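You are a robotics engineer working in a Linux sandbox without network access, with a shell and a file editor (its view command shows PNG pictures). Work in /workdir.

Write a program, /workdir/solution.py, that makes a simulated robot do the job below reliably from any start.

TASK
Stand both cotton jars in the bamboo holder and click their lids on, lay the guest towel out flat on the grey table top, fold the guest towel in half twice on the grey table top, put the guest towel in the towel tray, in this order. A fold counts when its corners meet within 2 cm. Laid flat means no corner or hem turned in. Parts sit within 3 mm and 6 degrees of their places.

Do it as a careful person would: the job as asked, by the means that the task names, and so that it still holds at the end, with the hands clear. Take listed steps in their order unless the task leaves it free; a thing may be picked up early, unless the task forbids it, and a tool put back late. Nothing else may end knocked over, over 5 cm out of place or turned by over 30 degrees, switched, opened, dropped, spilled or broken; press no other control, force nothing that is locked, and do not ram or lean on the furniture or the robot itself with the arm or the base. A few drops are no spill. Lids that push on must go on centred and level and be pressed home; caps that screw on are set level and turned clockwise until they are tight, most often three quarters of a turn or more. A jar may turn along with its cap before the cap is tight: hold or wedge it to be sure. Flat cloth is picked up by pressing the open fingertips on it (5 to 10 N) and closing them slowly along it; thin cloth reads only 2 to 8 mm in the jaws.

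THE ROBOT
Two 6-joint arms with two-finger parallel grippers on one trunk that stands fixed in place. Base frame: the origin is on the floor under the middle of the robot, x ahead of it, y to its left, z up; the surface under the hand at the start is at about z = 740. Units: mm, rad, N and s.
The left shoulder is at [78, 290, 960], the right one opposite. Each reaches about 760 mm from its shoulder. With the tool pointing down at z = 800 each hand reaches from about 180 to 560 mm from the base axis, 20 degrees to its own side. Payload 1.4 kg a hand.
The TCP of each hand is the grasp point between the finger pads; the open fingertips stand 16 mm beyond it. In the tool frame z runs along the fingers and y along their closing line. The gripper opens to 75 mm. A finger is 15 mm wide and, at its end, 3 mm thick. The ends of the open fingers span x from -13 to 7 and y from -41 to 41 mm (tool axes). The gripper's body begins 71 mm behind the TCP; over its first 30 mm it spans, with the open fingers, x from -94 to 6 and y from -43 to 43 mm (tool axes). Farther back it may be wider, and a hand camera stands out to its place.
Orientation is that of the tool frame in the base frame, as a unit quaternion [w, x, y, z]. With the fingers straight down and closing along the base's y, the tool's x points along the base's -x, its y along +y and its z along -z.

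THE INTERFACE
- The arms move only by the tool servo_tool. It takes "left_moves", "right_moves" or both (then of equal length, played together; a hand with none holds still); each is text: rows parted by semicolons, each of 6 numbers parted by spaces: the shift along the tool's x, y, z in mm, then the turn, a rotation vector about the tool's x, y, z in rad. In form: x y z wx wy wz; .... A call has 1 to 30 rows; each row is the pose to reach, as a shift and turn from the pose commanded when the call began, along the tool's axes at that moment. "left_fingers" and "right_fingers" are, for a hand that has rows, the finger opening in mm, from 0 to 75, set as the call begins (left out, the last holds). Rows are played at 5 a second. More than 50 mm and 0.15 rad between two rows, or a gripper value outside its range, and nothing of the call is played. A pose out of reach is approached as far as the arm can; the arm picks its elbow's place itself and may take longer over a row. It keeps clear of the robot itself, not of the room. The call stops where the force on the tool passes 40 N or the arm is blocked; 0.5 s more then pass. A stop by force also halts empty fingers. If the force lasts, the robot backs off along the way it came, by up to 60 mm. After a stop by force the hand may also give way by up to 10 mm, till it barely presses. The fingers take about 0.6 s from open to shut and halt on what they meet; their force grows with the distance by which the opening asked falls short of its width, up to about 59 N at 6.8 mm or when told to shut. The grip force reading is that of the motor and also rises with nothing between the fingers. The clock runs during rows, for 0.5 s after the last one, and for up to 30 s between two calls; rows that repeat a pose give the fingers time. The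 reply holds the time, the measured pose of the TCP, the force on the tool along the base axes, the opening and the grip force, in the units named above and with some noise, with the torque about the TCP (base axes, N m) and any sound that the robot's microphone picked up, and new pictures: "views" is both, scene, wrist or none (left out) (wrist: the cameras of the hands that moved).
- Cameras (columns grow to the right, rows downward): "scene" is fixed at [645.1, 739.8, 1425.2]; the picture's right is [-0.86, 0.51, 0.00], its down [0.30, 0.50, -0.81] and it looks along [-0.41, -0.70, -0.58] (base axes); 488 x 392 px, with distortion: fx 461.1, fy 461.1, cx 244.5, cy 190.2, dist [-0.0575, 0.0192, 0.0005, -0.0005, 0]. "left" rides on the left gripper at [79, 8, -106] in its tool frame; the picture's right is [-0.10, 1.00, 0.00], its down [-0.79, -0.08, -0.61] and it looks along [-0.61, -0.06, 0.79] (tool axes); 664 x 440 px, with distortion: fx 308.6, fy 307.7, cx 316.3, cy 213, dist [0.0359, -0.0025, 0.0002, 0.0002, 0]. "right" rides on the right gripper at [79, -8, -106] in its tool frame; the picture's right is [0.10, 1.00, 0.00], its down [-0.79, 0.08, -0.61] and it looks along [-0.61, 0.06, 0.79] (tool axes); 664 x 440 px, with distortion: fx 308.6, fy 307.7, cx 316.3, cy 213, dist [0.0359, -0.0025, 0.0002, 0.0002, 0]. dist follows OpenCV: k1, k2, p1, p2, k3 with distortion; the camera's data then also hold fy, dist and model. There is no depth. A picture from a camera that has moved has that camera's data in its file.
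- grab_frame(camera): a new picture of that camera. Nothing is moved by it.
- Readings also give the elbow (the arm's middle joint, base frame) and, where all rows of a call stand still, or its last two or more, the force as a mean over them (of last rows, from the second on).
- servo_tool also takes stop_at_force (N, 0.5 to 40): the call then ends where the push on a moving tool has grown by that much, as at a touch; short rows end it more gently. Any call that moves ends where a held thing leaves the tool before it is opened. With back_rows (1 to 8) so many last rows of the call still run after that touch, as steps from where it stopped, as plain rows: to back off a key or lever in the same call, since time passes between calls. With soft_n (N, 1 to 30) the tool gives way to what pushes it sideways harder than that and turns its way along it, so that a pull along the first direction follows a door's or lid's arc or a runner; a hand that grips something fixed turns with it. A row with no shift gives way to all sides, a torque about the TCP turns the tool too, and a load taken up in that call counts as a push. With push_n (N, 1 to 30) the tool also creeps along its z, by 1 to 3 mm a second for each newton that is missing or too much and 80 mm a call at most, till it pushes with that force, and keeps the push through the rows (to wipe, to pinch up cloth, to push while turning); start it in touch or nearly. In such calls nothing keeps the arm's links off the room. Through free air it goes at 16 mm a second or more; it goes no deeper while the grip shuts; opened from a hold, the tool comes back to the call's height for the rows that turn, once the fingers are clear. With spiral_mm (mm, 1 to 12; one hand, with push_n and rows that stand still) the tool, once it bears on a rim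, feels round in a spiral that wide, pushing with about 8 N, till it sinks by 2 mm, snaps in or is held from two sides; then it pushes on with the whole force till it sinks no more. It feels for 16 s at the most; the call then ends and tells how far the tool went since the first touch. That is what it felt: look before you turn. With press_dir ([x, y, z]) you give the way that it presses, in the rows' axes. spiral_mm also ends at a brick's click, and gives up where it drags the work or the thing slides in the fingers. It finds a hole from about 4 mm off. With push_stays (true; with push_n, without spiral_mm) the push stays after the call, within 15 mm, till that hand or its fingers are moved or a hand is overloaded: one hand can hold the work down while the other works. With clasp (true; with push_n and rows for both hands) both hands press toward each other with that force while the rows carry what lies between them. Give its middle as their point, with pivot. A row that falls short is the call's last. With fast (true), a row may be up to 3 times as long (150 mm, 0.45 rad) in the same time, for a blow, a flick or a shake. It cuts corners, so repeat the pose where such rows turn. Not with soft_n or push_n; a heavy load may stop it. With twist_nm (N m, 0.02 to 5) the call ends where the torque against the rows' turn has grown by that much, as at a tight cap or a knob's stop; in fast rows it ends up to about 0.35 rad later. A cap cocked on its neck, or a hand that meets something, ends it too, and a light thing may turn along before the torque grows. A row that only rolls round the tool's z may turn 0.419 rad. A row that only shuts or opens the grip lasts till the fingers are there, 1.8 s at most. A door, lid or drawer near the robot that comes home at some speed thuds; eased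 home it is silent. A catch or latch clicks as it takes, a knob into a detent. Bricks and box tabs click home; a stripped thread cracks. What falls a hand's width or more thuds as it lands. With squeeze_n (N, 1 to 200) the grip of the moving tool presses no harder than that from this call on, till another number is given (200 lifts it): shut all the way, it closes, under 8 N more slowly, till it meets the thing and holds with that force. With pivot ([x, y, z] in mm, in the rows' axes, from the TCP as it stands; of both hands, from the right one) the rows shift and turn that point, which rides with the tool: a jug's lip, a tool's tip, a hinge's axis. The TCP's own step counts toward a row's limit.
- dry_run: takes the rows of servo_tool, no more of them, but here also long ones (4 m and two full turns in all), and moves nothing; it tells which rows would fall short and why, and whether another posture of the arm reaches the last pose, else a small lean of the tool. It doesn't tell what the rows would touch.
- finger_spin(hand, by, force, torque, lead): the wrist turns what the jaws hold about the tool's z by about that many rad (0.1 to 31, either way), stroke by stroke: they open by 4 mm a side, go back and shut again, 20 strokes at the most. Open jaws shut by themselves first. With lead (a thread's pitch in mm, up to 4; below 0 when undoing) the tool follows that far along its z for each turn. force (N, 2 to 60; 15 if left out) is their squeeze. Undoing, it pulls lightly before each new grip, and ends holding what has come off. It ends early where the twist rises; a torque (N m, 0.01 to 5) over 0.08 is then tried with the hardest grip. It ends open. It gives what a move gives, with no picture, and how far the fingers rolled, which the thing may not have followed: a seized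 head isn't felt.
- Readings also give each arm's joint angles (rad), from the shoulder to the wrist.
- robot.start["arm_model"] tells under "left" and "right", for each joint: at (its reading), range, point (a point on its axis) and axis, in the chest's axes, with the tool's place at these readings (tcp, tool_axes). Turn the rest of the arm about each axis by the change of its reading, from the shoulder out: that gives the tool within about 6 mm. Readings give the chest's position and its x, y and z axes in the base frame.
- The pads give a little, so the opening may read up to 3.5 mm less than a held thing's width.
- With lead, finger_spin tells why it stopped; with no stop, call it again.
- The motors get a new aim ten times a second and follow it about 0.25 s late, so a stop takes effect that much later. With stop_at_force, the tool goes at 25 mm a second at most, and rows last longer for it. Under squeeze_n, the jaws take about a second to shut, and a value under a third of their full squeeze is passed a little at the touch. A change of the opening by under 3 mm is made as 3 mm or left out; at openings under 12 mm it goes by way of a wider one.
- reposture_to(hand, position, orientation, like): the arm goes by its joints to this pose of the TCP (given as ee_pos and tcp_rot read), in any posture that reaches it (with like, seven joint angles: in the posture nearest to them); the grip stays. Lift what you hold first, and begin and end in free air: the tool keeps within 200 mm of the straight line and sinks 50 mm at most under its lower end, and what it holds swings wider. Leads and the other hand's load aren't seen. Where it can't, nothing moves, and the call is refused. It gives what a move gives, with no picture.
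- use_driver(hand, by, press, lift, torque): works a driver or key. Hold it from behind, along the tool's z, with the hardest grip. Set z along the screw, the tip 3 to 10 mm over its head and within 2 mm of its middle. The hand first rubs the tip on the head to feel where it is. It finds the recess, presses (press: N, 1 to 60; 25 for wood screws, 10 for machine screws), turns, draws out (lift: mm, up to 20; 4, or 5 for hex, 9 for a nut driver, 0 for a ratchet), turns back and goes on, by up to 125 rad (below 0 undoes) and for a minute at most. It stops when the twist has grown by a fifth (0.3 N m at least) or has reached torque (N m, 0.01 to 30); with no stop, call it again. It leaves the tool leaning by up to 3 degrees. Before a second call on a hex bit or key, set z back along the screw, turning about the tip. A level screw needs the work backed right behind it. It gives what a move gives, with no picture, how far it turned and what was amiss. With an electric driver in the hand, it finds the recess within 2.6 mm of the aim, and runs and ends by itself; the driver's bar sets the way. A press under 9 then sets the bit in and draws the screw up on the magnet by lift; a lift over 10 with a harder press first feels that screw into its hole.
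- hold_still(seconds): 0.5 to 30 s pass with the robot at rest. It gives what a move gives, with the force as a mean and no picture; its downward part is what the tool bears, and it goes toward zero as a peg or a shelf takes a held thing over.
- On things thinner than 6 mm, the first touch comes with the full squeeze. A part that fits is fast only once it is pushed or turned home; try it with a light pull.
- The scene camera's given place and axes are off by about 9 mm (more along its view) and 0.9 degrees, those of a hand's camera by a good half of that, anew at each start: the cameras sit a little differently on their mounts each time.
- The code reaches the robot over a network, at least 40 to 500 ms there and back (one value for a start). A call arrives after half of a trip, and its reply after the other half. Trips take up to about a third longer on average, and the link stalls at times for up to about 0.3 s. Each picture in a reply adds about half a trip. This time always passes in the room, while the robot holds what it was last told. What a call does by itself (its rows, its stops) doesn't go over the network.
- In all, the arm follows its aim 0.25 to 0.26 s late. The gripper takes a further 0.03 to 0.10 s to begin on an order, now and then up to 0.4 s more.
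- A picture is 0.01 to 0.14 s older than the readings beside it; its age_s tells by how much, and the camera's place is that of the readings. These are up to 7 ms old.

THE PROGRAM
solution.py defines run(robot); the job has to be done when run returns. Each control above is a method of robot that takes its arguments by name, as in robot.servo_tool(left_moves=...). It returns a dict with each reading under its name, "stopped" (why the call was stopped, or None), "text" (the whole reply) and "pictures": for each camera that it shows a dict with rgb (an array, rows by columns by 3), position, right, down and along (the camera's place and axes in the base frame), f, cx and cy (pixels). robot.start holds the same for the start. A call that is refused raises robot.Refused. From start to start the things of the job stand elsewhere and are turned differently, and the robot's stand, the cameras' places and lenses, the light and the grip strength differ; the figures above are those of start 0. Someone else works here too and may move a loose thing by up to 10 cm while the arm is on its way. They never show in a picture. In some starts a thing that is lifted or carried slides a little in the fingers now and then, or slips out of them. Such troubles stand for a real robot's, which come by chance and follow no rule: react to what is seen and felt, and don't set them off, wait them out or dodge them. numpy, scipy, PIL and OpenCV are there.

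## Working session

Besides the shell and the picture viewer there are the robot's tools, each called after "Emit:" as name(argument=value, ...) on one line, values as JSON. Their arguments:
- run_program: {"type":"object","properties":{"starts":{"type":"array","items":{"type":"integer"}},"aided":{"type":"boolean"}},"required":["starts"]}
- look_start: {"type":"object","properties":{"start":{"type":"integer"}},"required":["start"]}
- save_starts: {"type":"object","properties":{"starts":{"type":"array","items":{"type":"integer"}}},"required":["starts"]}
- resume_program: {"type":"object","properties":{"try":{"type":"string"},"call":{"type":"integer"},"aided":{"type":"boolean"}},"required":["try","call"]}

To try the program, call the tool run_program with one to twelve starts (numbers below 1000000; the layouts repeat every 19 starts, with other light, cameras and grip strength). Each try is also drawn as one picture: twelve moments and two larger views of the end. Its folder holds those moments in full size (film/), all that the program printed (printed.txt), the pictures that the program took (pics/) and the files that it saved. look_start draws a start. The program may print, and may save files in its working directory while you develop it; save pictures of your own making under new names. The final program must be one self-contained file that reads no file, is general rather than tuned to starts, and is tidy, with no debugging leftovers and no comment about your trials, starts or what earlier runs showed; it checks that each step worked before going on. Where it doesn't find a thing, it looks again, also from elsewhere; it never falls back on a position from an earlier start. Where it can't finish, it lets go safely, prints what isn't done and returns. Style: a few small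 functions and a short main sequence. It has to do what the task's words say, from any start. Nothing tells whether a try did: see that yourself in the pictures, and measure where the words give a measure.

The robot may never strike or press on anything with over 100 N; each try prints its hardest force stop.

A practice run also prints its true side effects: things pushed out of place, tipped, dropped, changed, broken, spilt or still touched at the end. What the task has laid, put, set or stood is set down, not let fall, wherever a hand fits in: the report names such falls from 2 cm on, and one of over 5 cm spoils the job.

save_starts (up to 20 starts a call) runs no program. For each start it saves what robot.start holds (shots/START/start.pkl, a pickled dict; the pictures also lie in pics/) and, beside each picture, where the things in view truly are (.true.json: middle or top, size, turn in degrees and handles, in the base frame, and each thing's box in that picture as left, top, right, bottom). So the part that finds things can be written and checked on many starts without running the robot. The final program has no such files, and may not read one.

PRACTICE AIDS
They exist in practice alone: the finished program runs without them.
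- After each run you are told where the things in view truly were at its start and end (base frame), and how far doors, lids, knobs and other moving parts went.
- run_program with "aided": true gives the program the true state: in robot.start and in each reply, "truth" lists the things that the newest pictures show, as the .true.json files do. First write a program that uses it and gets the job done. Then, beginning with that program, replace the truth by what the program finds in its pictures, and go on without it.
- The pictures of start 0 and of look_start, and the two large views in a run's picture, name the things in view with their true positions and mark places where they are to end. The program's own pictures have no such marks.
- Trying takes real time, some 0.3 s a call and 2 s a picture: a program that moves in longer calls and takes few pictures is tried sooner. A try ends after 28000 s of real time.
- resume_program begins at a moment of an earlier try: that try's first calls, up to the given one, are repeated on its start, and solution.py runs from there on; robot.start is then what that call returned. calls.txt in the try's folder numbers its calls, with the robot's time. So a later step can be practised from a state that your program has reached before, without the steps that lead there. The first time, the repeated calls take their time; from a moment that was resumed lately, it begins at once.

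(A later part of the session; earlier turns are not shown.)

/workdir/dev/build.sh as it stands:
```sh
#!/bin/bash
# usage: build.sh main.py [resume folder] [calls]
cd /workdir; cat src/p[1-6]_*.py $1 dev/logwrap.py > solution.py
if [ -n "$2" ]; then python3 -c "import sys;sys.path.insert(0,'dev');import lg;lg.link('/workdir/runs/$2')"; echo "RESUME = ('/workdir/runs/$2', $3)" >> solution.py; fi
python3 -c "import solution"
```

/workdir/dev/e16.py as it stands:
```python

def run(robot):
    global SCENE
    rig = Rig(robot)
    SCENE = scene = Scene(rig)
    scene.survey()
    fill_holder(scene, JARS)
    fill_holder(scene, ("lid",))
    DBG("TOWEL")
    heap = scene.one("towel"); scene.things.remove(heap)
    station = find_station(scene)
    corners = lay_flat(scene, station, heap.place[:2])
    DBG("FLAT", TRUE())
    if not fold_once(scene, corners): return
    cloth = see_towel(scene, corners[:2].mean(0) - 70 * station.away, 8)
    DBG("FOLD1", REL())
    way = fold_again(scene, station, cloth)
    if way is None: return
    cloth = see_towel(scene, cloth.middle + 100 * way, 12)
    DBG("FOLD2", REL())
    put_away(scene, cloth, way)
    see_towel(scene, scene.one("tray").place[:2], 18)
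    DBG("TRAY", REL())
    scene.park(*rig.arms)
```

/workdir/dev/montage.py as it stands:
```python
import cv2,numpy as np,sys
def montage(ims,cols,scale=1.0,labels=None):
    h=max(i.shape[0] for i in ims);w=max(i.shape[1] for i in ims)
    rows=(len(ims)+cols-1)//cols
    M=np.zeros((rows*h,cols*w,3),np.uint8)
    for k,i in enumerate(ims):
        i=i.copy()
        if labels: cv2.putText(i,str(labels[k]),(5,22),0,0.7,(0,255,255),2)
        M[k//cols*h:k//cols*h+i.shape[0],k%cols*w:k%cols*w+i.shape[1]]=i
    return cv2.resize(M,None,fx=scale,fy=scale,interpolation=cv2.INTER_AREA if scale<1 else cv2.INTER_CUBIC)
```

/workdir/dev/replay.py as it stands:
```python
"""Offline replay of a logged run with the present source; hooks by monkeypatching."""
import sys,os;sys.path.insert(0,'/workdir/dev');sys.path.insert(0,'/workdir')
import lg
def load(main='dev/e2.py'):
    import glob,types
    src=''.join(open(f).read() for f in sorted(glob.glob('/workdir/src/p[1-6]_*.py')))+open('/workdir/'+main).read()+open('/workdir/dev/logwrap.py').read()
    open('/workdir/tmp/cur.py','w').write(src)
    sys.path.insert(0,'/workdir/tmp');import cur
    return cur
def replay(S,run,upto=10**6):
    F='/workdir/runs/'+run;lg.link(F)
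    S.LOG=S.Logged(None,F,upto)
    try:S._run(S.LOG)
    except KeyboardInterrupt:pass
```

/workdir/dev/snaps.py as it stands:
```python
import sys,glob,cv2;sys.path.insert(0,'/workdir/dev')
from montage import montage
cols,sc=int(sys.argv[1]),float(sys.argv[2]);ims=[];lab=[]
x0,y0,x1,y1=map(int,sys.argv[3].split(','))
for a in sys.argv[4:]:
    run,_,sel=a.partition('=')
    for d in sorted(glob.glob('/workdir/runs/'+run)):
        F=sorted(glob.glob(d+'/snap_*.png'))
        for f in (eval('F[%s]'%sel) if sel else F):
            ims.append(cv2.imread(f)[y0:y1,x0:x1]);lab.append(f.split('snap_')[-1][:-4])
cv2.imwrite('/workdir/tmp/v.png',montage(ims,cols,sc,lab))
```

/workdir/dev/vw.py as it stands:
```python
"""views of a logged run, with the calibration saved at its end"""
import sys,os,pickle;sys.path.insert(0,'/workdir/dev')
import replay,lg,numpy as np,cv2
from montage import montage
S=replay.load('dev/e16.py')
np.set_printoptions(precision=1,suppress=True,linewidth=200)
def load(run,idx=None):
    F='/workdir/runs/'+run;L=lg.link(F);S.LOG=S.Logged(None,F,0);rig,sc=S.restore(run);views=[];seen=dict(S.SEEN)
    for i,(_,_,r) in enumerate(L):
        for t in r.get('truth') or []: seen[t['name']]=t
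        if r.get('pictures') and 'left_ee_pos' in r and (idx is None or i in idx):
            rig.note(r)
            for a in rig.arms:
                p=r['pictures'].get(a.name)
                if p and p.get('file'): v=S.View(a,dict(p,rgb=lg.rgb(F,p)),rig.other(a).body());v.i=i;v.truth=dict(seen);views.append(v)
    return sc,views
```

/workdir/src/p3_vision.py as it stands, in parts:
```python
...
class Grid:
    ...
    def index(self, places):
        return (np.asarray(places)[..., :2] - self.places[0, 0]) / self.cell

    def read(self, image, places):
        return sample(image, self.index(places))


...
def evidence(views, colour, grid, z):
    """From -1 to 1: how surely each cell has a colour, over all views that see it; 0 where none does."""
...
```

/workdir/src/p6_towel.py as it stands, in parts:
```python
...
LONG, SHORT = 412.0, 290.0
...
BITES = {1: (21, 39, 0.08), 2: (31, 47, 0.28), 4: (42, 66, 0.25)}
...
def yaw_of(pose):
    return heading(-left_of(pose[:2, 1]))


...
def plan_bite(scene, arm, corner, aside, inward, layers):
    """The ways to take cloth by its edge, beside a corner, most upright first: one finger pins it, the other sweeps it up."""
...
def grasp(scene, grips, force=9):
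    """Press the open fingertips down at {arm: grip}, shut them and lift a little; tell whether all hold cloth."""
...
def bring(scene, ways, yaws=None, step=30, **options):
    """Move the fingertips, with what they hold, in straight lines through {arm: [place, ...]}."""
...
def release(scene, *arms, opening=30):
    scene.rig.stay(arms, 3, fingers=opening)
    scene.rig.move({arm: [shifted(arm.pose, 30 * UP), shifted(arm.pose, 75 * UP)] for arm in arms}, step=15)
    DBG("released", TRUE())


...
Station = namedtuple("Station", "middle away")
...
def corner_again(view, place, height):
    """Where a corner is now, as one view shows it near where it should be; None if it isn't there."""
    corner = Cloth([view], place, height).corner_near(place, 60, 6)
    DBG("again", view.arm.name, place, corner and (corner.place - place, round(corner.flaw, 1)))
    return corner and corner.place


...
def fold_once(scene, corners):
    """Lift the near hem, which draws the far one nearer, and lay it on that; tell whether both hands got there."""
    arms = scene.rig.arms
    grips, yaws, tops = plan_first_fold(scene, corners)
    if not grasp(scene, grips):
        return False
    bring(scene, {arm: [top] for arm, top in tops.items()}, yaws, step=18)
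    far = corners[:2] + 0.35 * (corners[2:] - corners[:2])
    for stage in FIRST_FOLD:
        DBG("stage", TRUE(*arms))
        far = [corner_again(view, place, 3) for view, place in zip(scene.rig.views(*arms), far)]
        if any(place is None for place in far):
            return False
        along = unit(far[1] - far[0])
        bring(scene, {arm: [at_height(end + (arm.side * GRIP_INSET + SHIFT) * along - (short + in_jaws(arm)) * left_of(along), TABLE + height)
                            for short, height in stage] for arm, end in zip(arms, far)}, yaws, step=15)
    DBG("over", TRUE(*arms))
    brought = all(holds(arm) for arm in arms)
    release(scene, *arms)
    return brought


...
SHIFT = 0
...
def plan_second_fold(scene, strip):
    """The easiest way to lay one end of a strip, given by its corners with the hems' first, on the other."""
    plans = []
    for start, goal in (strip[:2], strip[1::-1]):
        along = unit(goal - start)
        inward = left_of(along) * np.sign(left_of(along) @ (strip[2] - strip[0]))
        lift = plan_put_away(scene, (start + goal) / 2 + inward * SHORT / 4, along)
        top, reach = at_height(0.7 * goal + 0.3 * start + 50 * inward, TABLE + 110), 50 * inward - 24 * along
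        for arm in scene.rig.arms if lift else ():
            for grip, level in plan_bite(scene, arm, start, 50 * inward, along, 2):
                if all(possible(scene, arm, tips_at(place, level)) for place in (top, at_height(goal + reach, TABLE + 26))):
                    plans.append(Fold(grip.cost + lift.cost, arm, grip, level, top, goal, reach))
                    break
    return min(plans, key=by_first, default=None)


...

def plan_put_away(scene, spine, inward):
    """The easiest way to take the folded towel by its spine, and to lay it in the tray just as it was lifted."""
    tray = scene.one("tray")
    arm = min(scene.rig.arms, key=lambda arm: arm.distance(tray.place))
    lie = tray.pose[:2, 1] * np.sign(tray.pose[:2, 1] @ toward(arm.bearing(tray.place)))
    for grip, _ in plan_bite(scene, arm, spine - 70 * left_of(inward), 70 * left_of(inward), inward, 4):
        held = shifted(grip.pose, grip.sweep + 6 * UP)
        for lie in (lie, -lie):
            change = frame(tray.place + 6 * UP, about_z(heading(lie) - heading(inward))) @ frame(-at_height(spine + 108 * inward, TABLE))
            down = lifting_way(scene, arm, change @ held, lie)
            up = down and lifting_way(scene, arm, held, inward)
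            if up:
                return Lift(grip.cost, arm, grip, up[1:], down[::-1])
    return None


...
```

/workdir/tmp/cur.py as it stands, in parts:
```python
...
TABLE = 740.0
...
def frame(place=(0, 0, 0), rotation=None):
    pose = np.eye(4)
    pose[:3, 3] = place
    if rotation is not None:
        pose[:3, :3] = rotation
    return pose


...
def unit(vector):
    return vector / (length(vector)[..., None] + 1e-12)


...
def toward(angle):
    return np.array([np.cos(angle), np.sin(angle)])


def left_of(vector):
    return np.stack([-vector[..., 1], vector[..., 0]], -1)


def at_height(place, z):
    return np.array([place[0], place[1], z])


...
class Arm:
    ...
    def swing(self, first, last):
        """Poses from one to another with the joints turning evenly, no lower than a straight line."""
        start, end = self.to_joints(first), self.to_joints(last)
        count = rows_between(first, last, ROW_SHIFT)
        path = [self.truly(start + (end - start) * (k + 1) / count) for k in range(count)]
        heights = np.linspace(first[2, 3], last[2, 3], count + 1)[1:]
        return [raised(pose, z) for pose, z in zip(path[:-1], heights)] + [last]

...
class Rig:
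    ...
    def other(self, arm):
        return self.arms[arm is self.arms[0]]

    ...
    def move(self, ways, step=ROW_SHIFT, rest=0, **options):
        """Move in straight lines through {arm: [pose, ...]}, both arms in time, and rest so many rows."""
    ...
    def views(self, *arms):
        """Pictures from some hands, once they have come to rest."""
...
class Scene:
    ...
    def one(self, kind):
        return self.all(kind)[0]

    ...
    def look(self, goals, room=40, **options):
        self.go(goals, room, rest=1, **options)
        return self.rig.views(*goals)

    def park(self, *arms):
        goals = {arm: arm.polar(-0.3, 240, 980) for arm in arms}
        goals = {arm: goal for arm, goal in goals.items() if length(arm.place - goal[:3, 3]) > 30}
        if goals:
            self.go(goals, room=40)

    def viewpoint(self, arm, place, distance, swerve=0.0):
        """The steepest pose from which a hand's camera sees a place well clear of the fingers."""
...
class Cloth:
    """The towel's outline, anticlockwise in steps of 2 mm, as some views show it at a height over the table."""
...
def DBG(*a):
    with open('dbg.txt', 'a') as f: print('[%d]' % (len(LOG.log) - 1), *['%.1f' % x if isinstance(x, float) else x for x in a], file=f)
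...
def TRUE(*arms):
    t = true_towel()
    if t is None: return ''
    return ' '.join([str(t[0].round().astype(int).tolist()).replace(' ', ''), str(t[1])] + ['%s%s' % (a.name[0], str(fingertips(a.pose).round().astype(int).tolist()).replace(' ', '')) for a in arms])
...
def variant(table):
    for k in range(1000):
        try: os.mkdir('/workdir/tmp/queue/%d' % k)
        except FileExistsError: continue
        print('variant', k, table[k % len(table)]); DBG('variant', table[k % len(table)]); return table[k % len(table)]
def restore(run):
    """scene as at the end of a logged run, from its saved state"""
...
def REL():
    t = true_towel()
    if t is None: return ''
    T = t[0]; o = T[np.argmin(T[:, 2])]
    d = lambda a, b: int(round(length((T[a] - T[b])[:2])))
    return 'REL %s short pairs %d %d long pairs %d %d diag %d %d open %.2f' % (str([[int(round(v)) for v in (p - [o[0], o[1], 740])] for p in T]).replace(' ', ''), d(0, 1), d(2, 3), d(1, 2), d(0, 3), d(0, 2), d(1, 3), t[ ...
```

View /workdir/tmp/v.png

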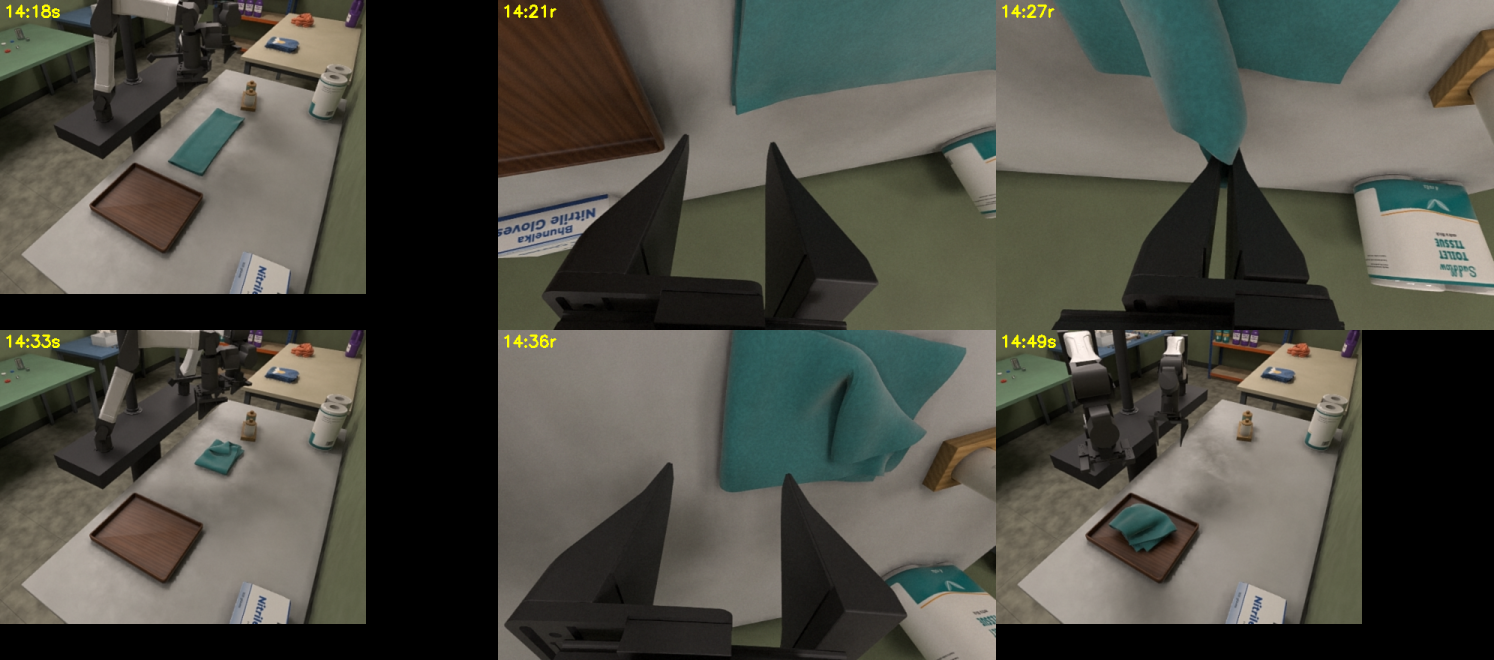

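```bash
cd /workdir; ls runs/034_start9 runs/033_start9 runs/032_start9| head -70; cat runs/034_start9/dbg.txt | cut -c1-170; python3 dev/snaps.py 5 1.3 120,120,340,270 034_start9
```

```text
runs/032_start9:
calls.txt
dbg.txt
end.png
film
film.png
held.png
log.pkl
pics
printed.txt
solution.py
state.pkl

runs/033_start9:
calls.txt
dbg.txt
end.png
film
film.png
held.png
log.pkl
pics
printed.txt
solution.py
state.pkl

runs/034_start9:
calls.txt
dbg.txt
end.png
film
film.png
held.png
log.pkl
pics
printed.txt
solution.py
state.pkl
[0] variant {'x': 45, 'd': 28, 'op': 44, 'roll': 0.28, 'short': 28, 'h': 30, 'top': 120, 'sq': 12}
[0] [[578.0, -260.0], [430.0, -260.0], [578.0, 160.0], [430.0, 160.0]]
[3] pressed [ 3.6 -0.7  1.2] fz 10.1 [[578,-256,747],[564,-256,761],[583,148,753],[572,160,745]] 0.51
[4] closed tilt 16 [ 2.6 11.5 -2.7] fz 10.4 op 16.5 [[575,-260,746],[561,-249,764],[583,143,753],[572,155,745]] 0.51
[5] lifted [4.1] [[574,-242,764],[564,-239,785],[583,143,753],[572,155,745]] 0.5 r[534,-232,766]
[8] 0.5 [4.9] [[576,-55,863],[560,-57,883],[583,143,753],[572,155,745]] 0.34 r[532,-51,855]
[11] 1 [4.9] [[564,117,784],[546,111,798],[579,147,754],[568,159,745]] 0.27 r[521,118,766]
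[12] open [[547,103,800],[551,131,792],[580,141,753],[569,153,745]] 0.27 r[521,119,766]
[13] released [[582,125,755],[558,156,750],[581,142,749],[570,154,745]] 0.29
[13] REL [[12,-29,15],[-12,2,10],[11,-12,9],[0,0,5]]Traceback (most recent call last):
  File "/workdir/dev/snaps.py", line 11, in <module>
    cv2.imwrite('/workdir/tmp/v.png',montage(ims,cols,sc,lab))
                                     ~~~~~~~^^^^^^^^^^^^^^^^^
  File "/workdir/dev/montage.py", line 3, in montage
    h=max(i.shape[0] for i in ims);w=max(i.shape[1] for i in ims)
ValueError: max() iterable argument is empty
```

View /workdir/tmp/v.png

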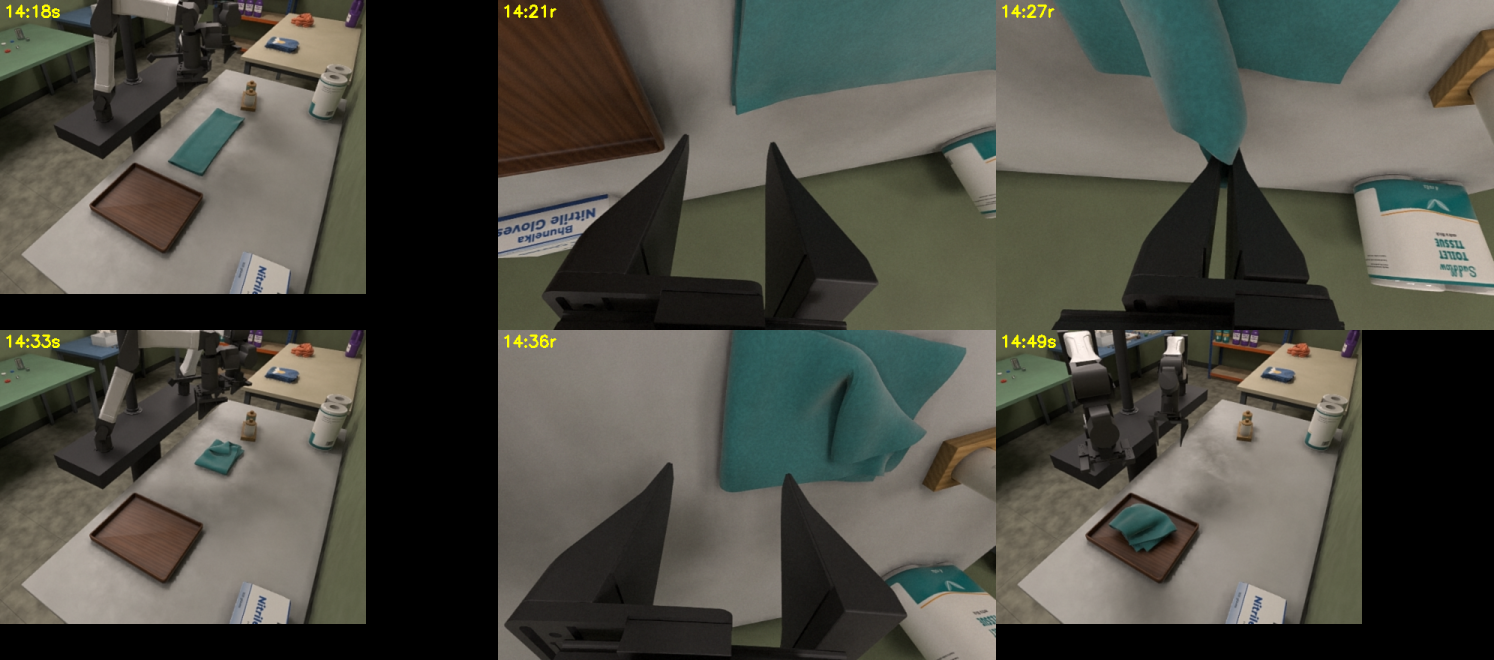

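```bash
cd /workdir; ls runs/034_start9/film; python3 - <<'E'
import cv2,glob,sys;sys.path.insert(0,'dev')
from montage import montage
F=sorted(glob.glob('runs/034_start9/film/*'));print([cv2.imread(f).shape for f in F][:3])
ims=[cv2.resize(cv2.imread(f),(500,375)) for f in ['runs/034_start9/held.png','runs/034_start9/end.png']+F[5:11]]
cv2.imwrite('tmp/v.png',montage(ims,4,.8))
E
```

```text
00_506s.png
01_506s.png
02_506s.png
03_535s.png
04_535s.png
05_535s.png
06_535s.png
07_535s.png
08_535s.png
09_536s.png
10_536s.png
11_536s.png
[(400, 640, 3), (400, 640, 3), (400, 640, 3)]
```

View /workdir/tmp/v.png

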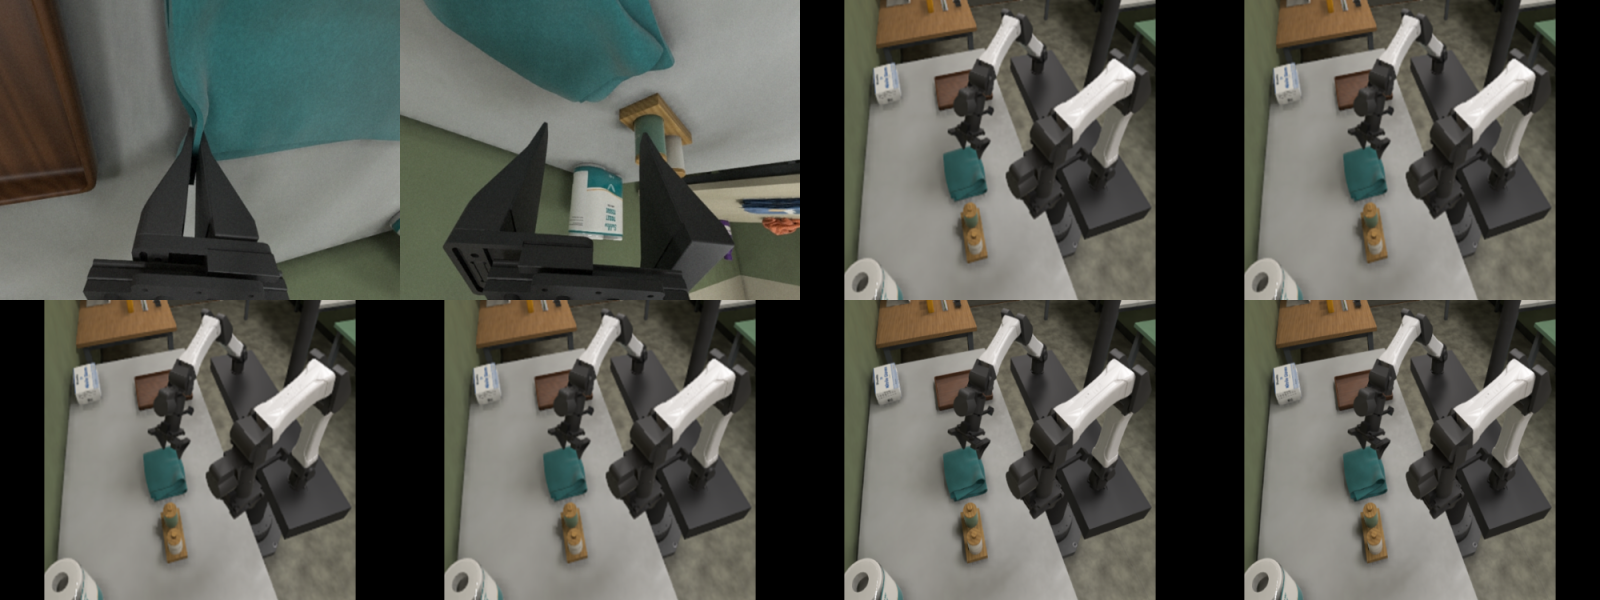

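```bash
cd /workdir; cat > dev/e19.py <<'E'

def side_look(scene, arm, place, tag):
    pose = scene.viewpoint(arm, at_height(place, TABLE), 230)
    if pose is not None:
        cv2.imwrite('snap_%03d_%s.png' % (len(LOG.log), tag), scene.look({arm: pose}, room=60, fingers=75)[0].picture['rgb'][..., ::-1])

def fold2(scene, strip, V):
    rig = scene.rig; arm = rig.arms[V['arm']]
    start, goal = strip[:2] if V['end'] == 0 else strip[1::-1]
    along = unit(goal - start); inward = left_of(along) * np.sign(left_of(along) @ (strip[2] - strip[0]))
    grip, level = next(plan_bite(scene, arm, start, V['x'] * inward, along, 2))
    scene.park(rig.other(arm))
    if not grasp(scene, {arm: grip}): return
    yaws = {arm: yaw_of(level)}
    bring(scene, {arm: [at_height(start + V['x'] * inward + f * along, TABLE + h) for f, h in V['up']]}, yaws, step=18)
    goal = goal - V['slide'] * along
    for stage in V['down']:
        DBG("stage", arm.opening, TRUE(arm))
        view = rig.views(arm)[0]; cv2.imwrite('snap_%03d_s.png' % len(LOG.log), view.picture['rgb'][..., ::-1])
        g = corner_again(view, goal, 6); goal = goal if g is None else g
        bring(scene, {arm: [at_height(goal + V['x'] * inward - (s + V['short']) * along, TABLE + h) for s, h in stage]}, yaws, step=15)
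    DBG("over", arm.opening, TRUE(arm), 'tilt %.0f' % np.degrees(np.arccos(-arm.pose[2, 2])))
    release(scene, arm, opening=34)
    return along, inward, goal

def run(robot):
    global SHIFT
    rig, scene = restore('036_start14')
    V = variant(VARIANTS); SHIFT = V['shift']; BITES[2] = V['bite']
    station = Station(np.array([430., -70]), toward(0))
    corners = np.array([[569., 129], [571, -277], [274, 141], [275, -278]])
    if not fold_once(scene, corners): return
    DBG("FOLD1", REL())
    strip = np.array([[475., 131], [478, -277], [325, 131], [325, -277]])
    along, inward, goal = fold2(scene, strip, V)
    DBG("FOLD2", REL())
    scene.park(rig.arms[0]); side_look(scene, rig.arms[1], goal + 70 * inward - 60 * along, 'f2')
BASE = dict(arm=0, end=0, x=70, bite=(31, 47, 0.28), shift=-11, up=[(25, 100), (40, 230)], slide=140, short=22, down=[[(170, 190), (110, 140), (55, 85)], [(20, 50), (0, 24)]])
VARIANTS = [BASE]
E
sed -i 's/(arm.side \* GRIP_INSET + SHIFT) \* along/(arm.side * GRIP_INSET - SHIFT) * along/' src/p6_towel.py; rm -rf tmp/queue; mkdir tmp/queue; dev/build.sh dev/e19.py
```

```text
(no output)
```

Emit:
resume_program(try="036_start14", call=163, aided=true)

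```text
start 14: the program ran to its end; ended at 464 s after 28 calls; force stops 0; side effects: none; picture: runs/040_start14/film.png
truly, at the start (base frame, mm): bamboo holder middle [449.0, 291.0, 750.0], turned 106.0 degrees; cotton bud jar middle [249.0, 228.0, 775.0], turned -94.0 degrees; cotton pad jar middle [694.0, 150.0, 775.0], turned 37.0 degrees; bamboo lid middle [290.0, 355.0, 754.0], turned 132.0 degrees; bamboo lid middle [275.0, 103.0, 754.0], turned 80.0 degrees; guest towel middle [484.0, -90.0, 759.0], its own corners [[427.0, -85.0, 743.0], [477.0, -197.0, 743.0], [632.0, -8.0, 743.0], [369.0, -44.0, 761.0]], 32% lying open; tray top [388.0, -475.0, 746.0], turned -90.0 degrees; towel tray middle [388.0, -475.0, 752.0], turned -90.0 degrees
truly, at the end (base frame, mm): bamboo holder middle [449.0, 291.0, 750.0], turned 107.0 degrees; cotton bud jar middle [461.0, 250.0, 783.0], turned -80.0 degrees; cotton pad jar middle [436.0, 333.0, 783.0], turned 56.0 degrees; bamboo lid middle [461.0, 250.0, 826.0], turned 110.0 degrees; bamboo lid middle [436.0, 333.0, 826.0], turned 129.0 degrees; guest towel middle [421.0, -61.0, 752.0], its own corners [[486.0, -134.0, 755.0], [482.0, -127.0, 762.0], [485.0, -189.0, 747.0], [479.0, -196.0, 757.0]], 30% lying open; grey table top top [538.0, -100.0, 740.0], turned -90.0 degrees; tray top [388.0, -475.0, 746.0], turned -90.0 degrees; towel tray middle [388.0, -475.0, 752.0], turned -90.0 degrees
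variant 0 {'arm': 0, 'end': 0, 'x': 70, 'bite': (31, 47, 0.28), 'shift': -11, 'up': [(25, 100), (40, 230)], 'slide': 140, 'short': 22, 'down': [[(170, 190), (110, 140), (55, 85)], [(20, 50), (0, 24)]]}
calls 29 clock 464.4 real 108
```

```bash
cd /workdir; grep -v "pressed\|variant" runs/040_start14/dbg.txt | cut -c1-150; cat runs/040_start14/err.txt; python3 dev/snaps.py 3 0.75 0,0,664,400 040_start14
```

```text
[2] aim left [ 1.1 -0. ] corner [274.  139.9]
[2] aim right [3. 2.] corner [ 277. -275.]
[6] lifted left tilt 5 op 2.5 right tilt 5 op 2.5 [[291,130,772],[560,140,745],[565,-276,747],[290,-274,763]] 0.98 l[291,126,763] r[292,-262,762]
[7] stage [[279,131,911],[464,143,745],[474,-267,748],[274,-277,903]] 0.68 l[277,126,902] r[274,-266,902]
[8] again left [465.8 133.2] (array([-0. ,  4.6]), np.float64(1.3))
[8] again right [ 467.4 -277.4] (array([11.6,  9.6]), np.float64(2.2))
[9] stage [[427,118,808],[463,142,745],[475,-267,748],[436,-279,802]] 0.52 l[427,114,800] r[436,-267,799]
[10] again left [465.7 137.8] (array([-2. ,  0.6]), np.float64(1.4))
[10] again right [ 479.  -267.7] (array([-2.8, -2. ]), np.float64(2.2))
[11] over [[455,119,763],[464,143,745],[483,-265,743],[467,-279,759]] 0.52 l[455,115,754] r[467,-267,755]
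[13] released [[472,127,750],[463,143,743],[484,-267,747],[479,-275,758]] 0.52
[13] FOLD1 REL [[9,-16,10],[0,0,3],[20,-410,7],[15,-418,18]] short pairs 18 9 long pairs 410 402 diag 394 418 open 0.52
[16] aim left [  1.2 -12. ] corner [473.7 143. ]
[20] lifted left tilt 16 op 4.2 [[467,119,775],[456,135,764],[483,-265,747],[478,-273,757]] 0.5 l[402,116,763]
[21] stage 4.2 [[474,81,977],[469,89,976],[478,-181,747],[471,-189,757]] 0.35 l[406,90,968]
[22] again left [ 477. -137.] None
[23] stage 4.2 [[475,-59,833],[468,-54,836],[478,-181,747],[472,-189,757]] 0.31 l[407,-61,825]
[24] again left [ 477. -137.] None
[25] over 4.2 [[473,-123,775],[467,-116,784],[477,-187,747],[471,-194,757]] 0.29 l[407,-112,765] tilt 12
[27] released [[478,-131,755],[474,-124,762],[477,-186,747],[471,-193,757]] 0.3
[27] FOLD2 REL [[1,55,15],[-3,62,22],[0,0,7],[-6,-7,17]] short pairs 8 9 long pairs 62 62 diag 55 69 open 0.30cat: runs/040_start14/err.txt: No such file or directory
```

View /workdir/tmp/v.png

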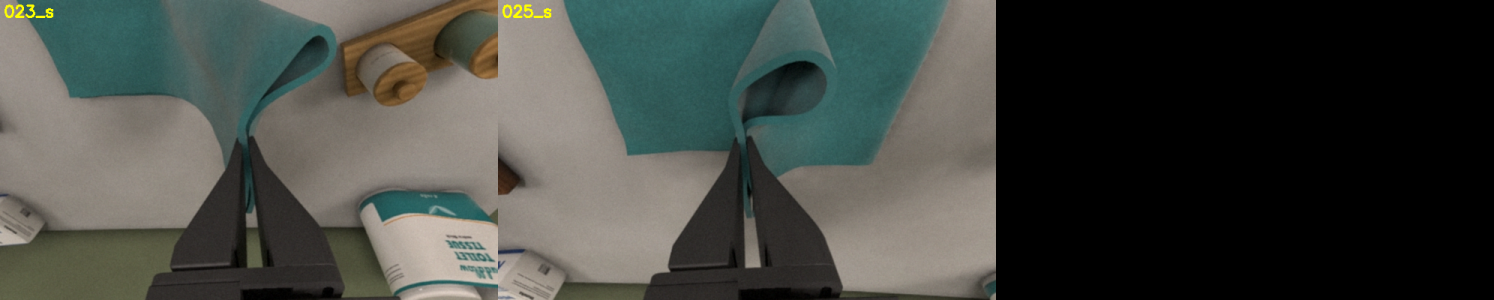

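```bash
cd /workdir; cat > tmp/r5.py <<'E'
import sys;sys.path.insert(0,'/workdir/dev')
from vw import *
sc,views=load('040_start14',[22,24]);ims=[]
for v in views:
    c=S.Cloth([v],np.array([477,-137.]),6);print([(round(k.flaw,1),k.place) for k in c.corners],c.hidden.mean())
    votes=S.evidence([v],'teal',c.grid,746);im=cv2.cvtColor(((votes+1)*127).astype(np.uint8),8)
    for p,h in zip(c.outline,c.hidden):im[tuple(c.grid.index(p).round().astype(int)[::-1])]=(0,0,255) if h else (0,255,0)
    ims.append(cv2.resize(im[140:400,100:360],None,fx=2,fy=2))
cv2.imwrite('tmp/v.png',montage(ims,4,1))
E
python3 tmp/r5.py
```

```text
[(np.float64(2.2), array([ 478.3, -198.1])), (np.float64(3.4), array([490.8,  -6.9]))] 0.30448717948717946
[(np.float64(1.5), array([505.2,  64. ])), (np.float64(1.6), array([ 482.3, -197.5]))] 0.4064272211720227
```

View /workdir/tmp/v.png

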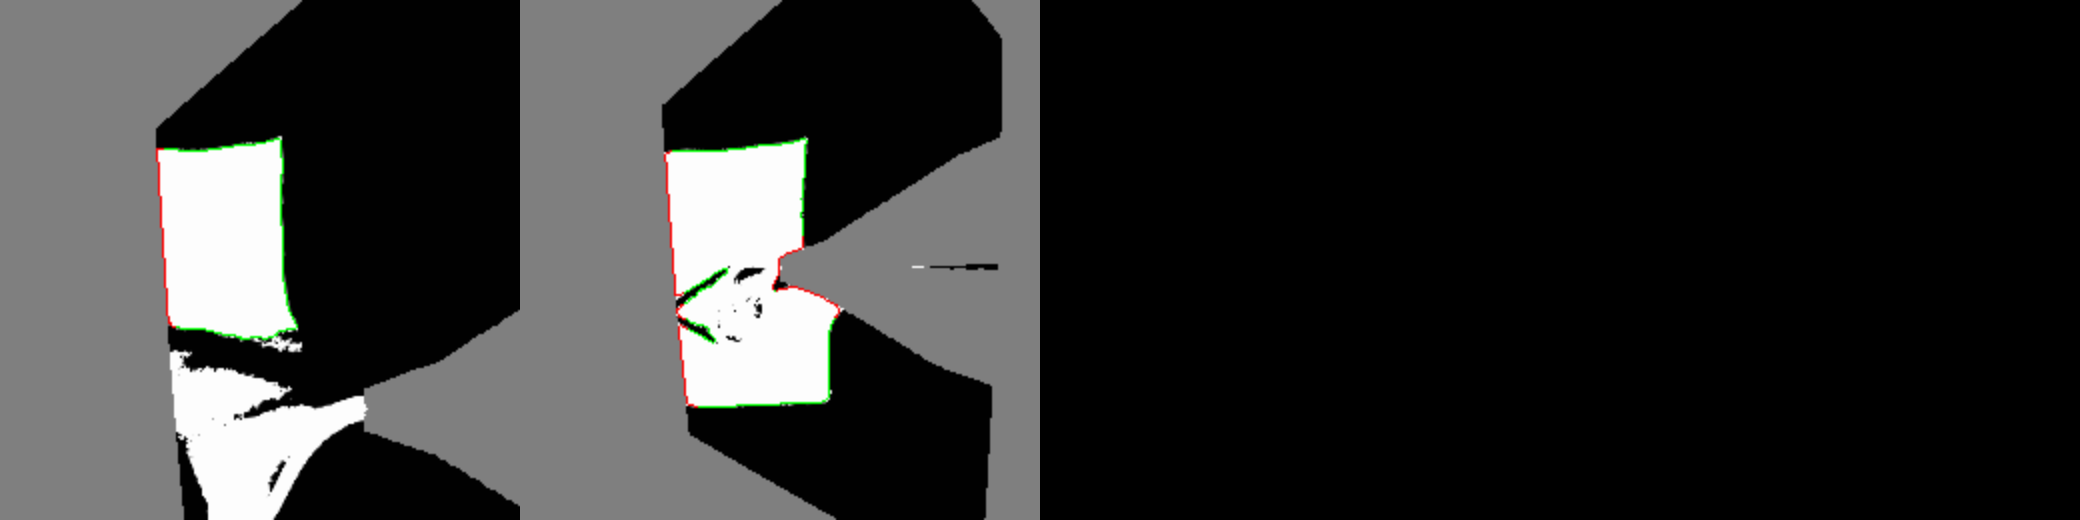

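```bash
cd /workdir; python3 - <<'E'
s=open('dev/e19.py').read()
s=s.replace("corner_again(view, goal, 6)","corner_again(view, goal, 14)").replace("slide=140","slide=85")
s=s.replace("""    scene.park(rig.arms[0]); side_look(scene, rig.arms[1], goal + 70 * inward - 60 * along, 'f2')
""","""    scene.park(rig.arms[0]); side_look(scene, rig.arms[1], goal + 70 * inward - 60 * along, 'f2')
    arm = rig.arms[1]; BITES[4] = V['bite4']
    plan = plan_put_away(scene, goal, V['x4'] * inward, -along)
    if not grasp(scene, {arm: plan.grip}, 12): return
    rig.move({arm: plan.up}, step=20)
    DBG("hanging", arm.opening, TRUE(arm)); cv2.imwrite('snap_%03d_h.png' % len(LOG.log), rig.views(arm)[0].picture['rgb'][..., ::-1])
    rig.move({arm: arm.swing(plan.up[-1], plan.down[0])}, step=22, rest=4)
    rig.move({arm: plan.down}, step=15)
    DBG("down", arm.opening, TRUE(arm))
    release(scene, arm, opening=45)
    DBG("TRAY", REL())
    side_look(scene, arm, scene.one('tray').place, 'tr')
""")
s=s.replace("shift=-11,","shift=-11, bite4=(42, 66, 0.25), x4=60,")
s=s.replace("230)\n    if pose is not None:","300)\n    if pose is not None:")
open('dev/e19.py','w').write(s)
p='src/p6_towel.py';s=open(p).read()
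s=s.replace("def plan_put_away(scene, spine, inward):","def plan_put_away(scene, corner, aside, inward):")
s=s.replace("plan_bite(scene, arm, spine - 70 * left_of(inward), 70 * left_of(inward), inward, 4)","plan_bite(scene, arm, corner, aside, inward, 4)")
s=s.replace("frame(-at_height(spine + 108 * inward, TABLE))","frame(-at_height(corner + 75 * unit(aside) + 108 * inward, TABLE))")
s=s.replace("plan_put_away(scene, (start + goal) / 2 + inward * SHORT / 4, along)","plan_put_away(scene, goal, 60 * inward, -along)")
open(p,'w').write(s)
E
rm -rf tmp/queue; mkdir tmp/queue; dev/build.sh dev/e19.py
```

```text
(no output)
```

Emit:
resume_program(try="036_start14", call=163, aided=true)

```text
start 14: the program ran to its end; ended at 443 s after 20 calls; force stops 1, the hardest at 40 N; side effects: gt towel is still touched; picture: runs/041_start14/film.png
truly, at the start (base frame, mm): bamboo holder middle [449.0, 291.0, 750.0], turned 106.0 degrees; cotton bud jar middle [249.0, 228.0, 775.0], turned -94.0 degrees; cotton pad jar middle [694.0, 150.0, 775.0], turned 37.0 degrees; bamboo lid middle [290.0, 355.0, 754.0], turned 132.0 degrees; bamboo lid middle [275.0, 103.0, 754.0], turned 80.0 degrees; guest towel middle [484.0, -90.0, 759.0], its own corners [[427.0, -85.0, 743.0], [477.0, -197.0, 743.0], [632.0, -8.0, 743.0], [369.0, -44.0, 761.0]], 32% lying open; tray top [388.0, -475.0, 746.0], turned -90.0 degrees; towel tray middle [388.0, -475.0, 752.0], turned -90.0 degrees
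truly, at the end (base frame, mm): bamboo holder middle [449.0, 291.0, 750.0], turned 107.0 degrees; cotton bud jar middle [461.0, 250.0, 783.0], turned -80.0 degrees; cotton pad jar middle [436.0, 333.0, 783.0], turned 56.0 degrees; bamboo lid middle [461.0, 250.0, 826.0], turned 110.0 degrees; guest towel middle [412.0, -75.0, 746.0], its own corners [[485.0, 123.0, 754.0], [475.0, 137.0, 750.0], [491.0, -275.0, 748.0], [485.0, -283.0, 755.0]], 50% lying open; grey table top top [538.0, -100.0, 740.0], turned -90.0 degrees; tray top [388.0, -475.0, 746.0], turned -90.0 degrees; towel tray middle [388.0, -475.0, 752.0], turned -90.0 degrees
variant 0 {'arm': 0, 'end': 0, 'x': 70, 'bite': (31, 47, 0.28), 'shift': -11, 'bite4': (42, 66, 0.25), 'x4': 60, 'up': [(25, 100), (40, 230)], 'slide': 85, 'short': 22, 'down': [[(170, 190), (110, 140), (55, 85)], [(20, 50), (0, 24)]]}
TypeError('cannot unpack non-iterable NoneType object') []
calls 21 clock 442.5 real 68
```

```bash
cd /workdir; grep -v "pressed\|variant" runs/041_start14/dbg.txt | tail -n +12| cut -c1-150; cat runs/041_start14/err.txt; python3 dev/snaps.py 3 0.75 0,0,664,400 041_start14=-3:
```

```text
[13] FOLD1 REL [[8,-15,14],[0,0,4],[15,-410,8],[10,-418,15]] short pairs 17 9 long pairs 410 403 diag 395 418 open 0.50
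[16] aim left [ 3.7 -8. ] corner [471.3 139. ]
[20] lifted left tilt 16 op 25.4 [[476,126,754],[466,140,750],[484,-272,748],[478,-280,755]] 0.5 l[401,113,763]
Traceback (most recent call last):
  File "solution.py", line 1992, in run
    try: _run(LOG)
         ~~~~^^^^^
  File "solution.py", line 1938, in run
    along, inward, goal = fold2(scene, strip, V)
    ^^^^^^^^^^^^^^^^^^^
TypeError: cannot unpack non-iterable NoneType objectTraceback (most recent call last):
  File "/workdir/dev/snaps.py", line 11, in <module>
    cv2.imwrite('/workdir/tmp/v.png',montage(ims,cols,sc,lab))
                                     ~~~~~~~^^^^^^^^^^^^^^^^^
  File "/workdir/dev/montage.py", line 3, in montage
    h=max(i.shape[0] for i in ims);w=max(i.shape[1] for i in ims)
ValueError: max() iterable argument is empty
```

View /workdir/tmp/v.png

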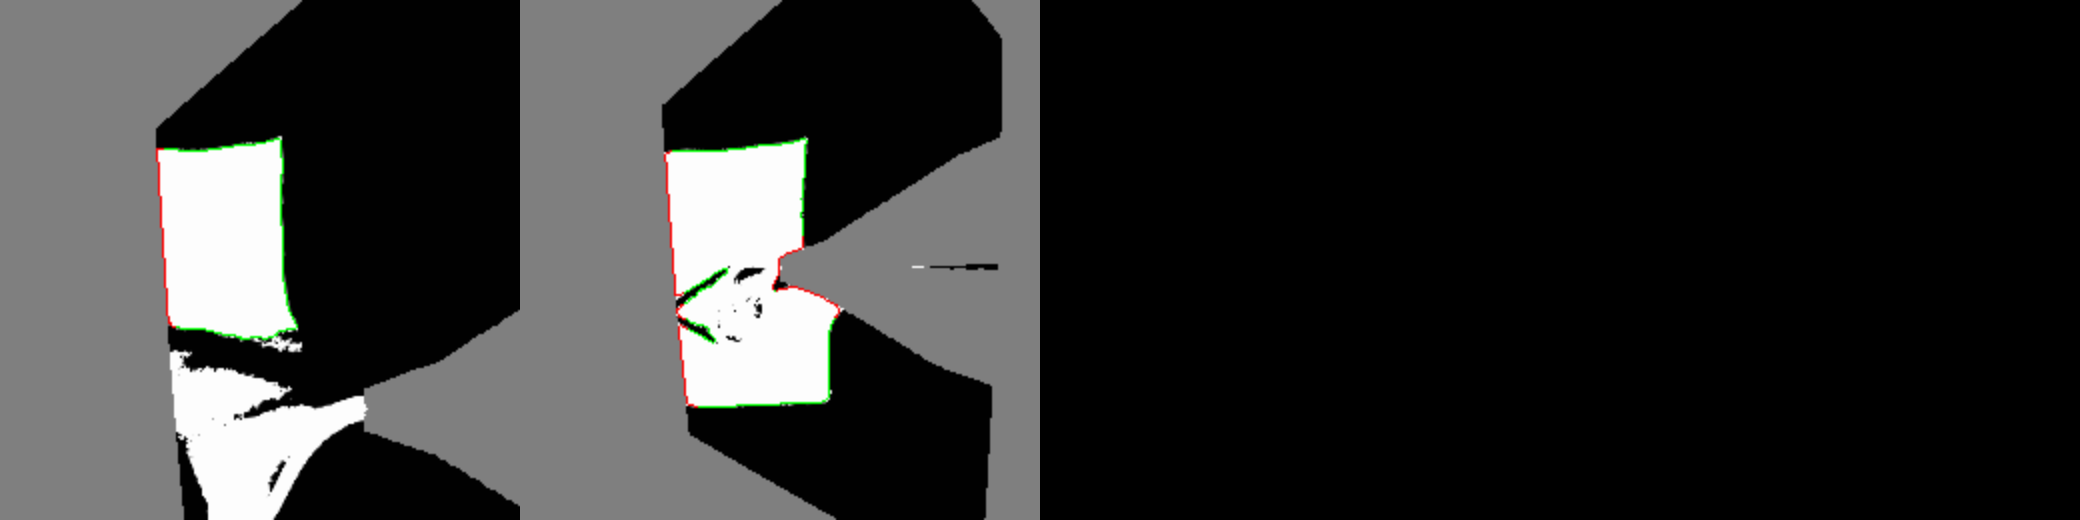

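```bash
cd /workdir; cat > dev/forces.py <<'E'
import sys,pickle,numpy as np
np.set_printoptions(precision=1,suppress=True,linewidth=200)
L=pickle.load(open('/workdir/runs/%s/log.pkl'%sys.argv[1],'rb'))
for i in range(int(sys.argv[2]),int(sys.argv[3])+1):
    n,k,r=L[i]
    print(i,{a:(b.count(';')+1 if 'moves' in a else b) for a,b in k.items()},r.get('stopped') and r['stopped'][:150])
    for h in('left','right'):
        if h+'_moves' in k:print('    ',h,r[h+'_ee_pos'],r[h+'_ft_force'],r[h+'_opening'],[x for x in r if 'stopped in' in x or 'reach' in x])
E
python3 dev/forces.py 041_start14 17 20; python3 dev/forces.py 040_start14 17 20;  grep pressed runs/04[01]_start14/dbg.txt | cut -c1-100
```

```text
17 {'left_moves': 6} None
     left [410.6, 123.4, 764.9] [-3.4, 2.5, 7.5] 46.4 []
18 {'left_moves': 2} None
     left [410.4, 124.1, 764.2] [-1.3, 1.5, 9.5] 46.4 []
19 {'squeeze_n': 40, 'left_moves': 6, 'left_fingers': 0} stopped in row 4 (left hand): the force on the tool passed its limit at 40 N (the readings are from after the stop); the commanded pose is now the mea
     left [410.0, 122.7, 761.6] [3.3, -0.7, 2.5] 25.6 ['stopped in row 4 (left hand)']
20 {'left_moves': 3} None
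     left [410.2, 104.0, 780.8] [5.7, -1.0, -3.5] 25.4 []
17 {'left_moves': 6} None
     left [412.4, 128.5, 764.8] [-2.9, 1.3, 6.2] 46.6 []
18 {'left_moves': 2} None
     left [412.4, 129.4, 764.1] [4.4, -0.7, 10.5] 46.4 []
19 {'squeeze_n': 40, 'left_moves': 6, 'left_fingers': 0} None
     left [406.5, 112.0, 761.5] [0.6, 3.7, 12.8] 8.4 []
20 {'left_moves': 3} None
     left [411.3, 107.1, 781.1] [2.6, 0.1, -1.1] 4.2 []
runs/040_start14/dbg.txt:[4] pressed [ 2.4 -0.   2.1] fz 6.9 [-1.1 -1.4  3.5] fz 15.2 [[274,141,747]
runs/040_start14/dbg.txt:[18] pressed [-1.1  1.7  1.8] fz 10.5 [[472,127,750],[463,143,743],[484,-26
runs/041_start14/dbg.txt:[4] pressed [ 2.1 -0.3  2.2] fz 5.9 [-1.1 -1.4  3.6] fz 14.7 [[273,141,747]
runs/041_start14/dbg.txt:[18] pressed [-0.7  0.5  1.7] fz 9.5 [[477,122,754],[469,137,744],[485,-273
```

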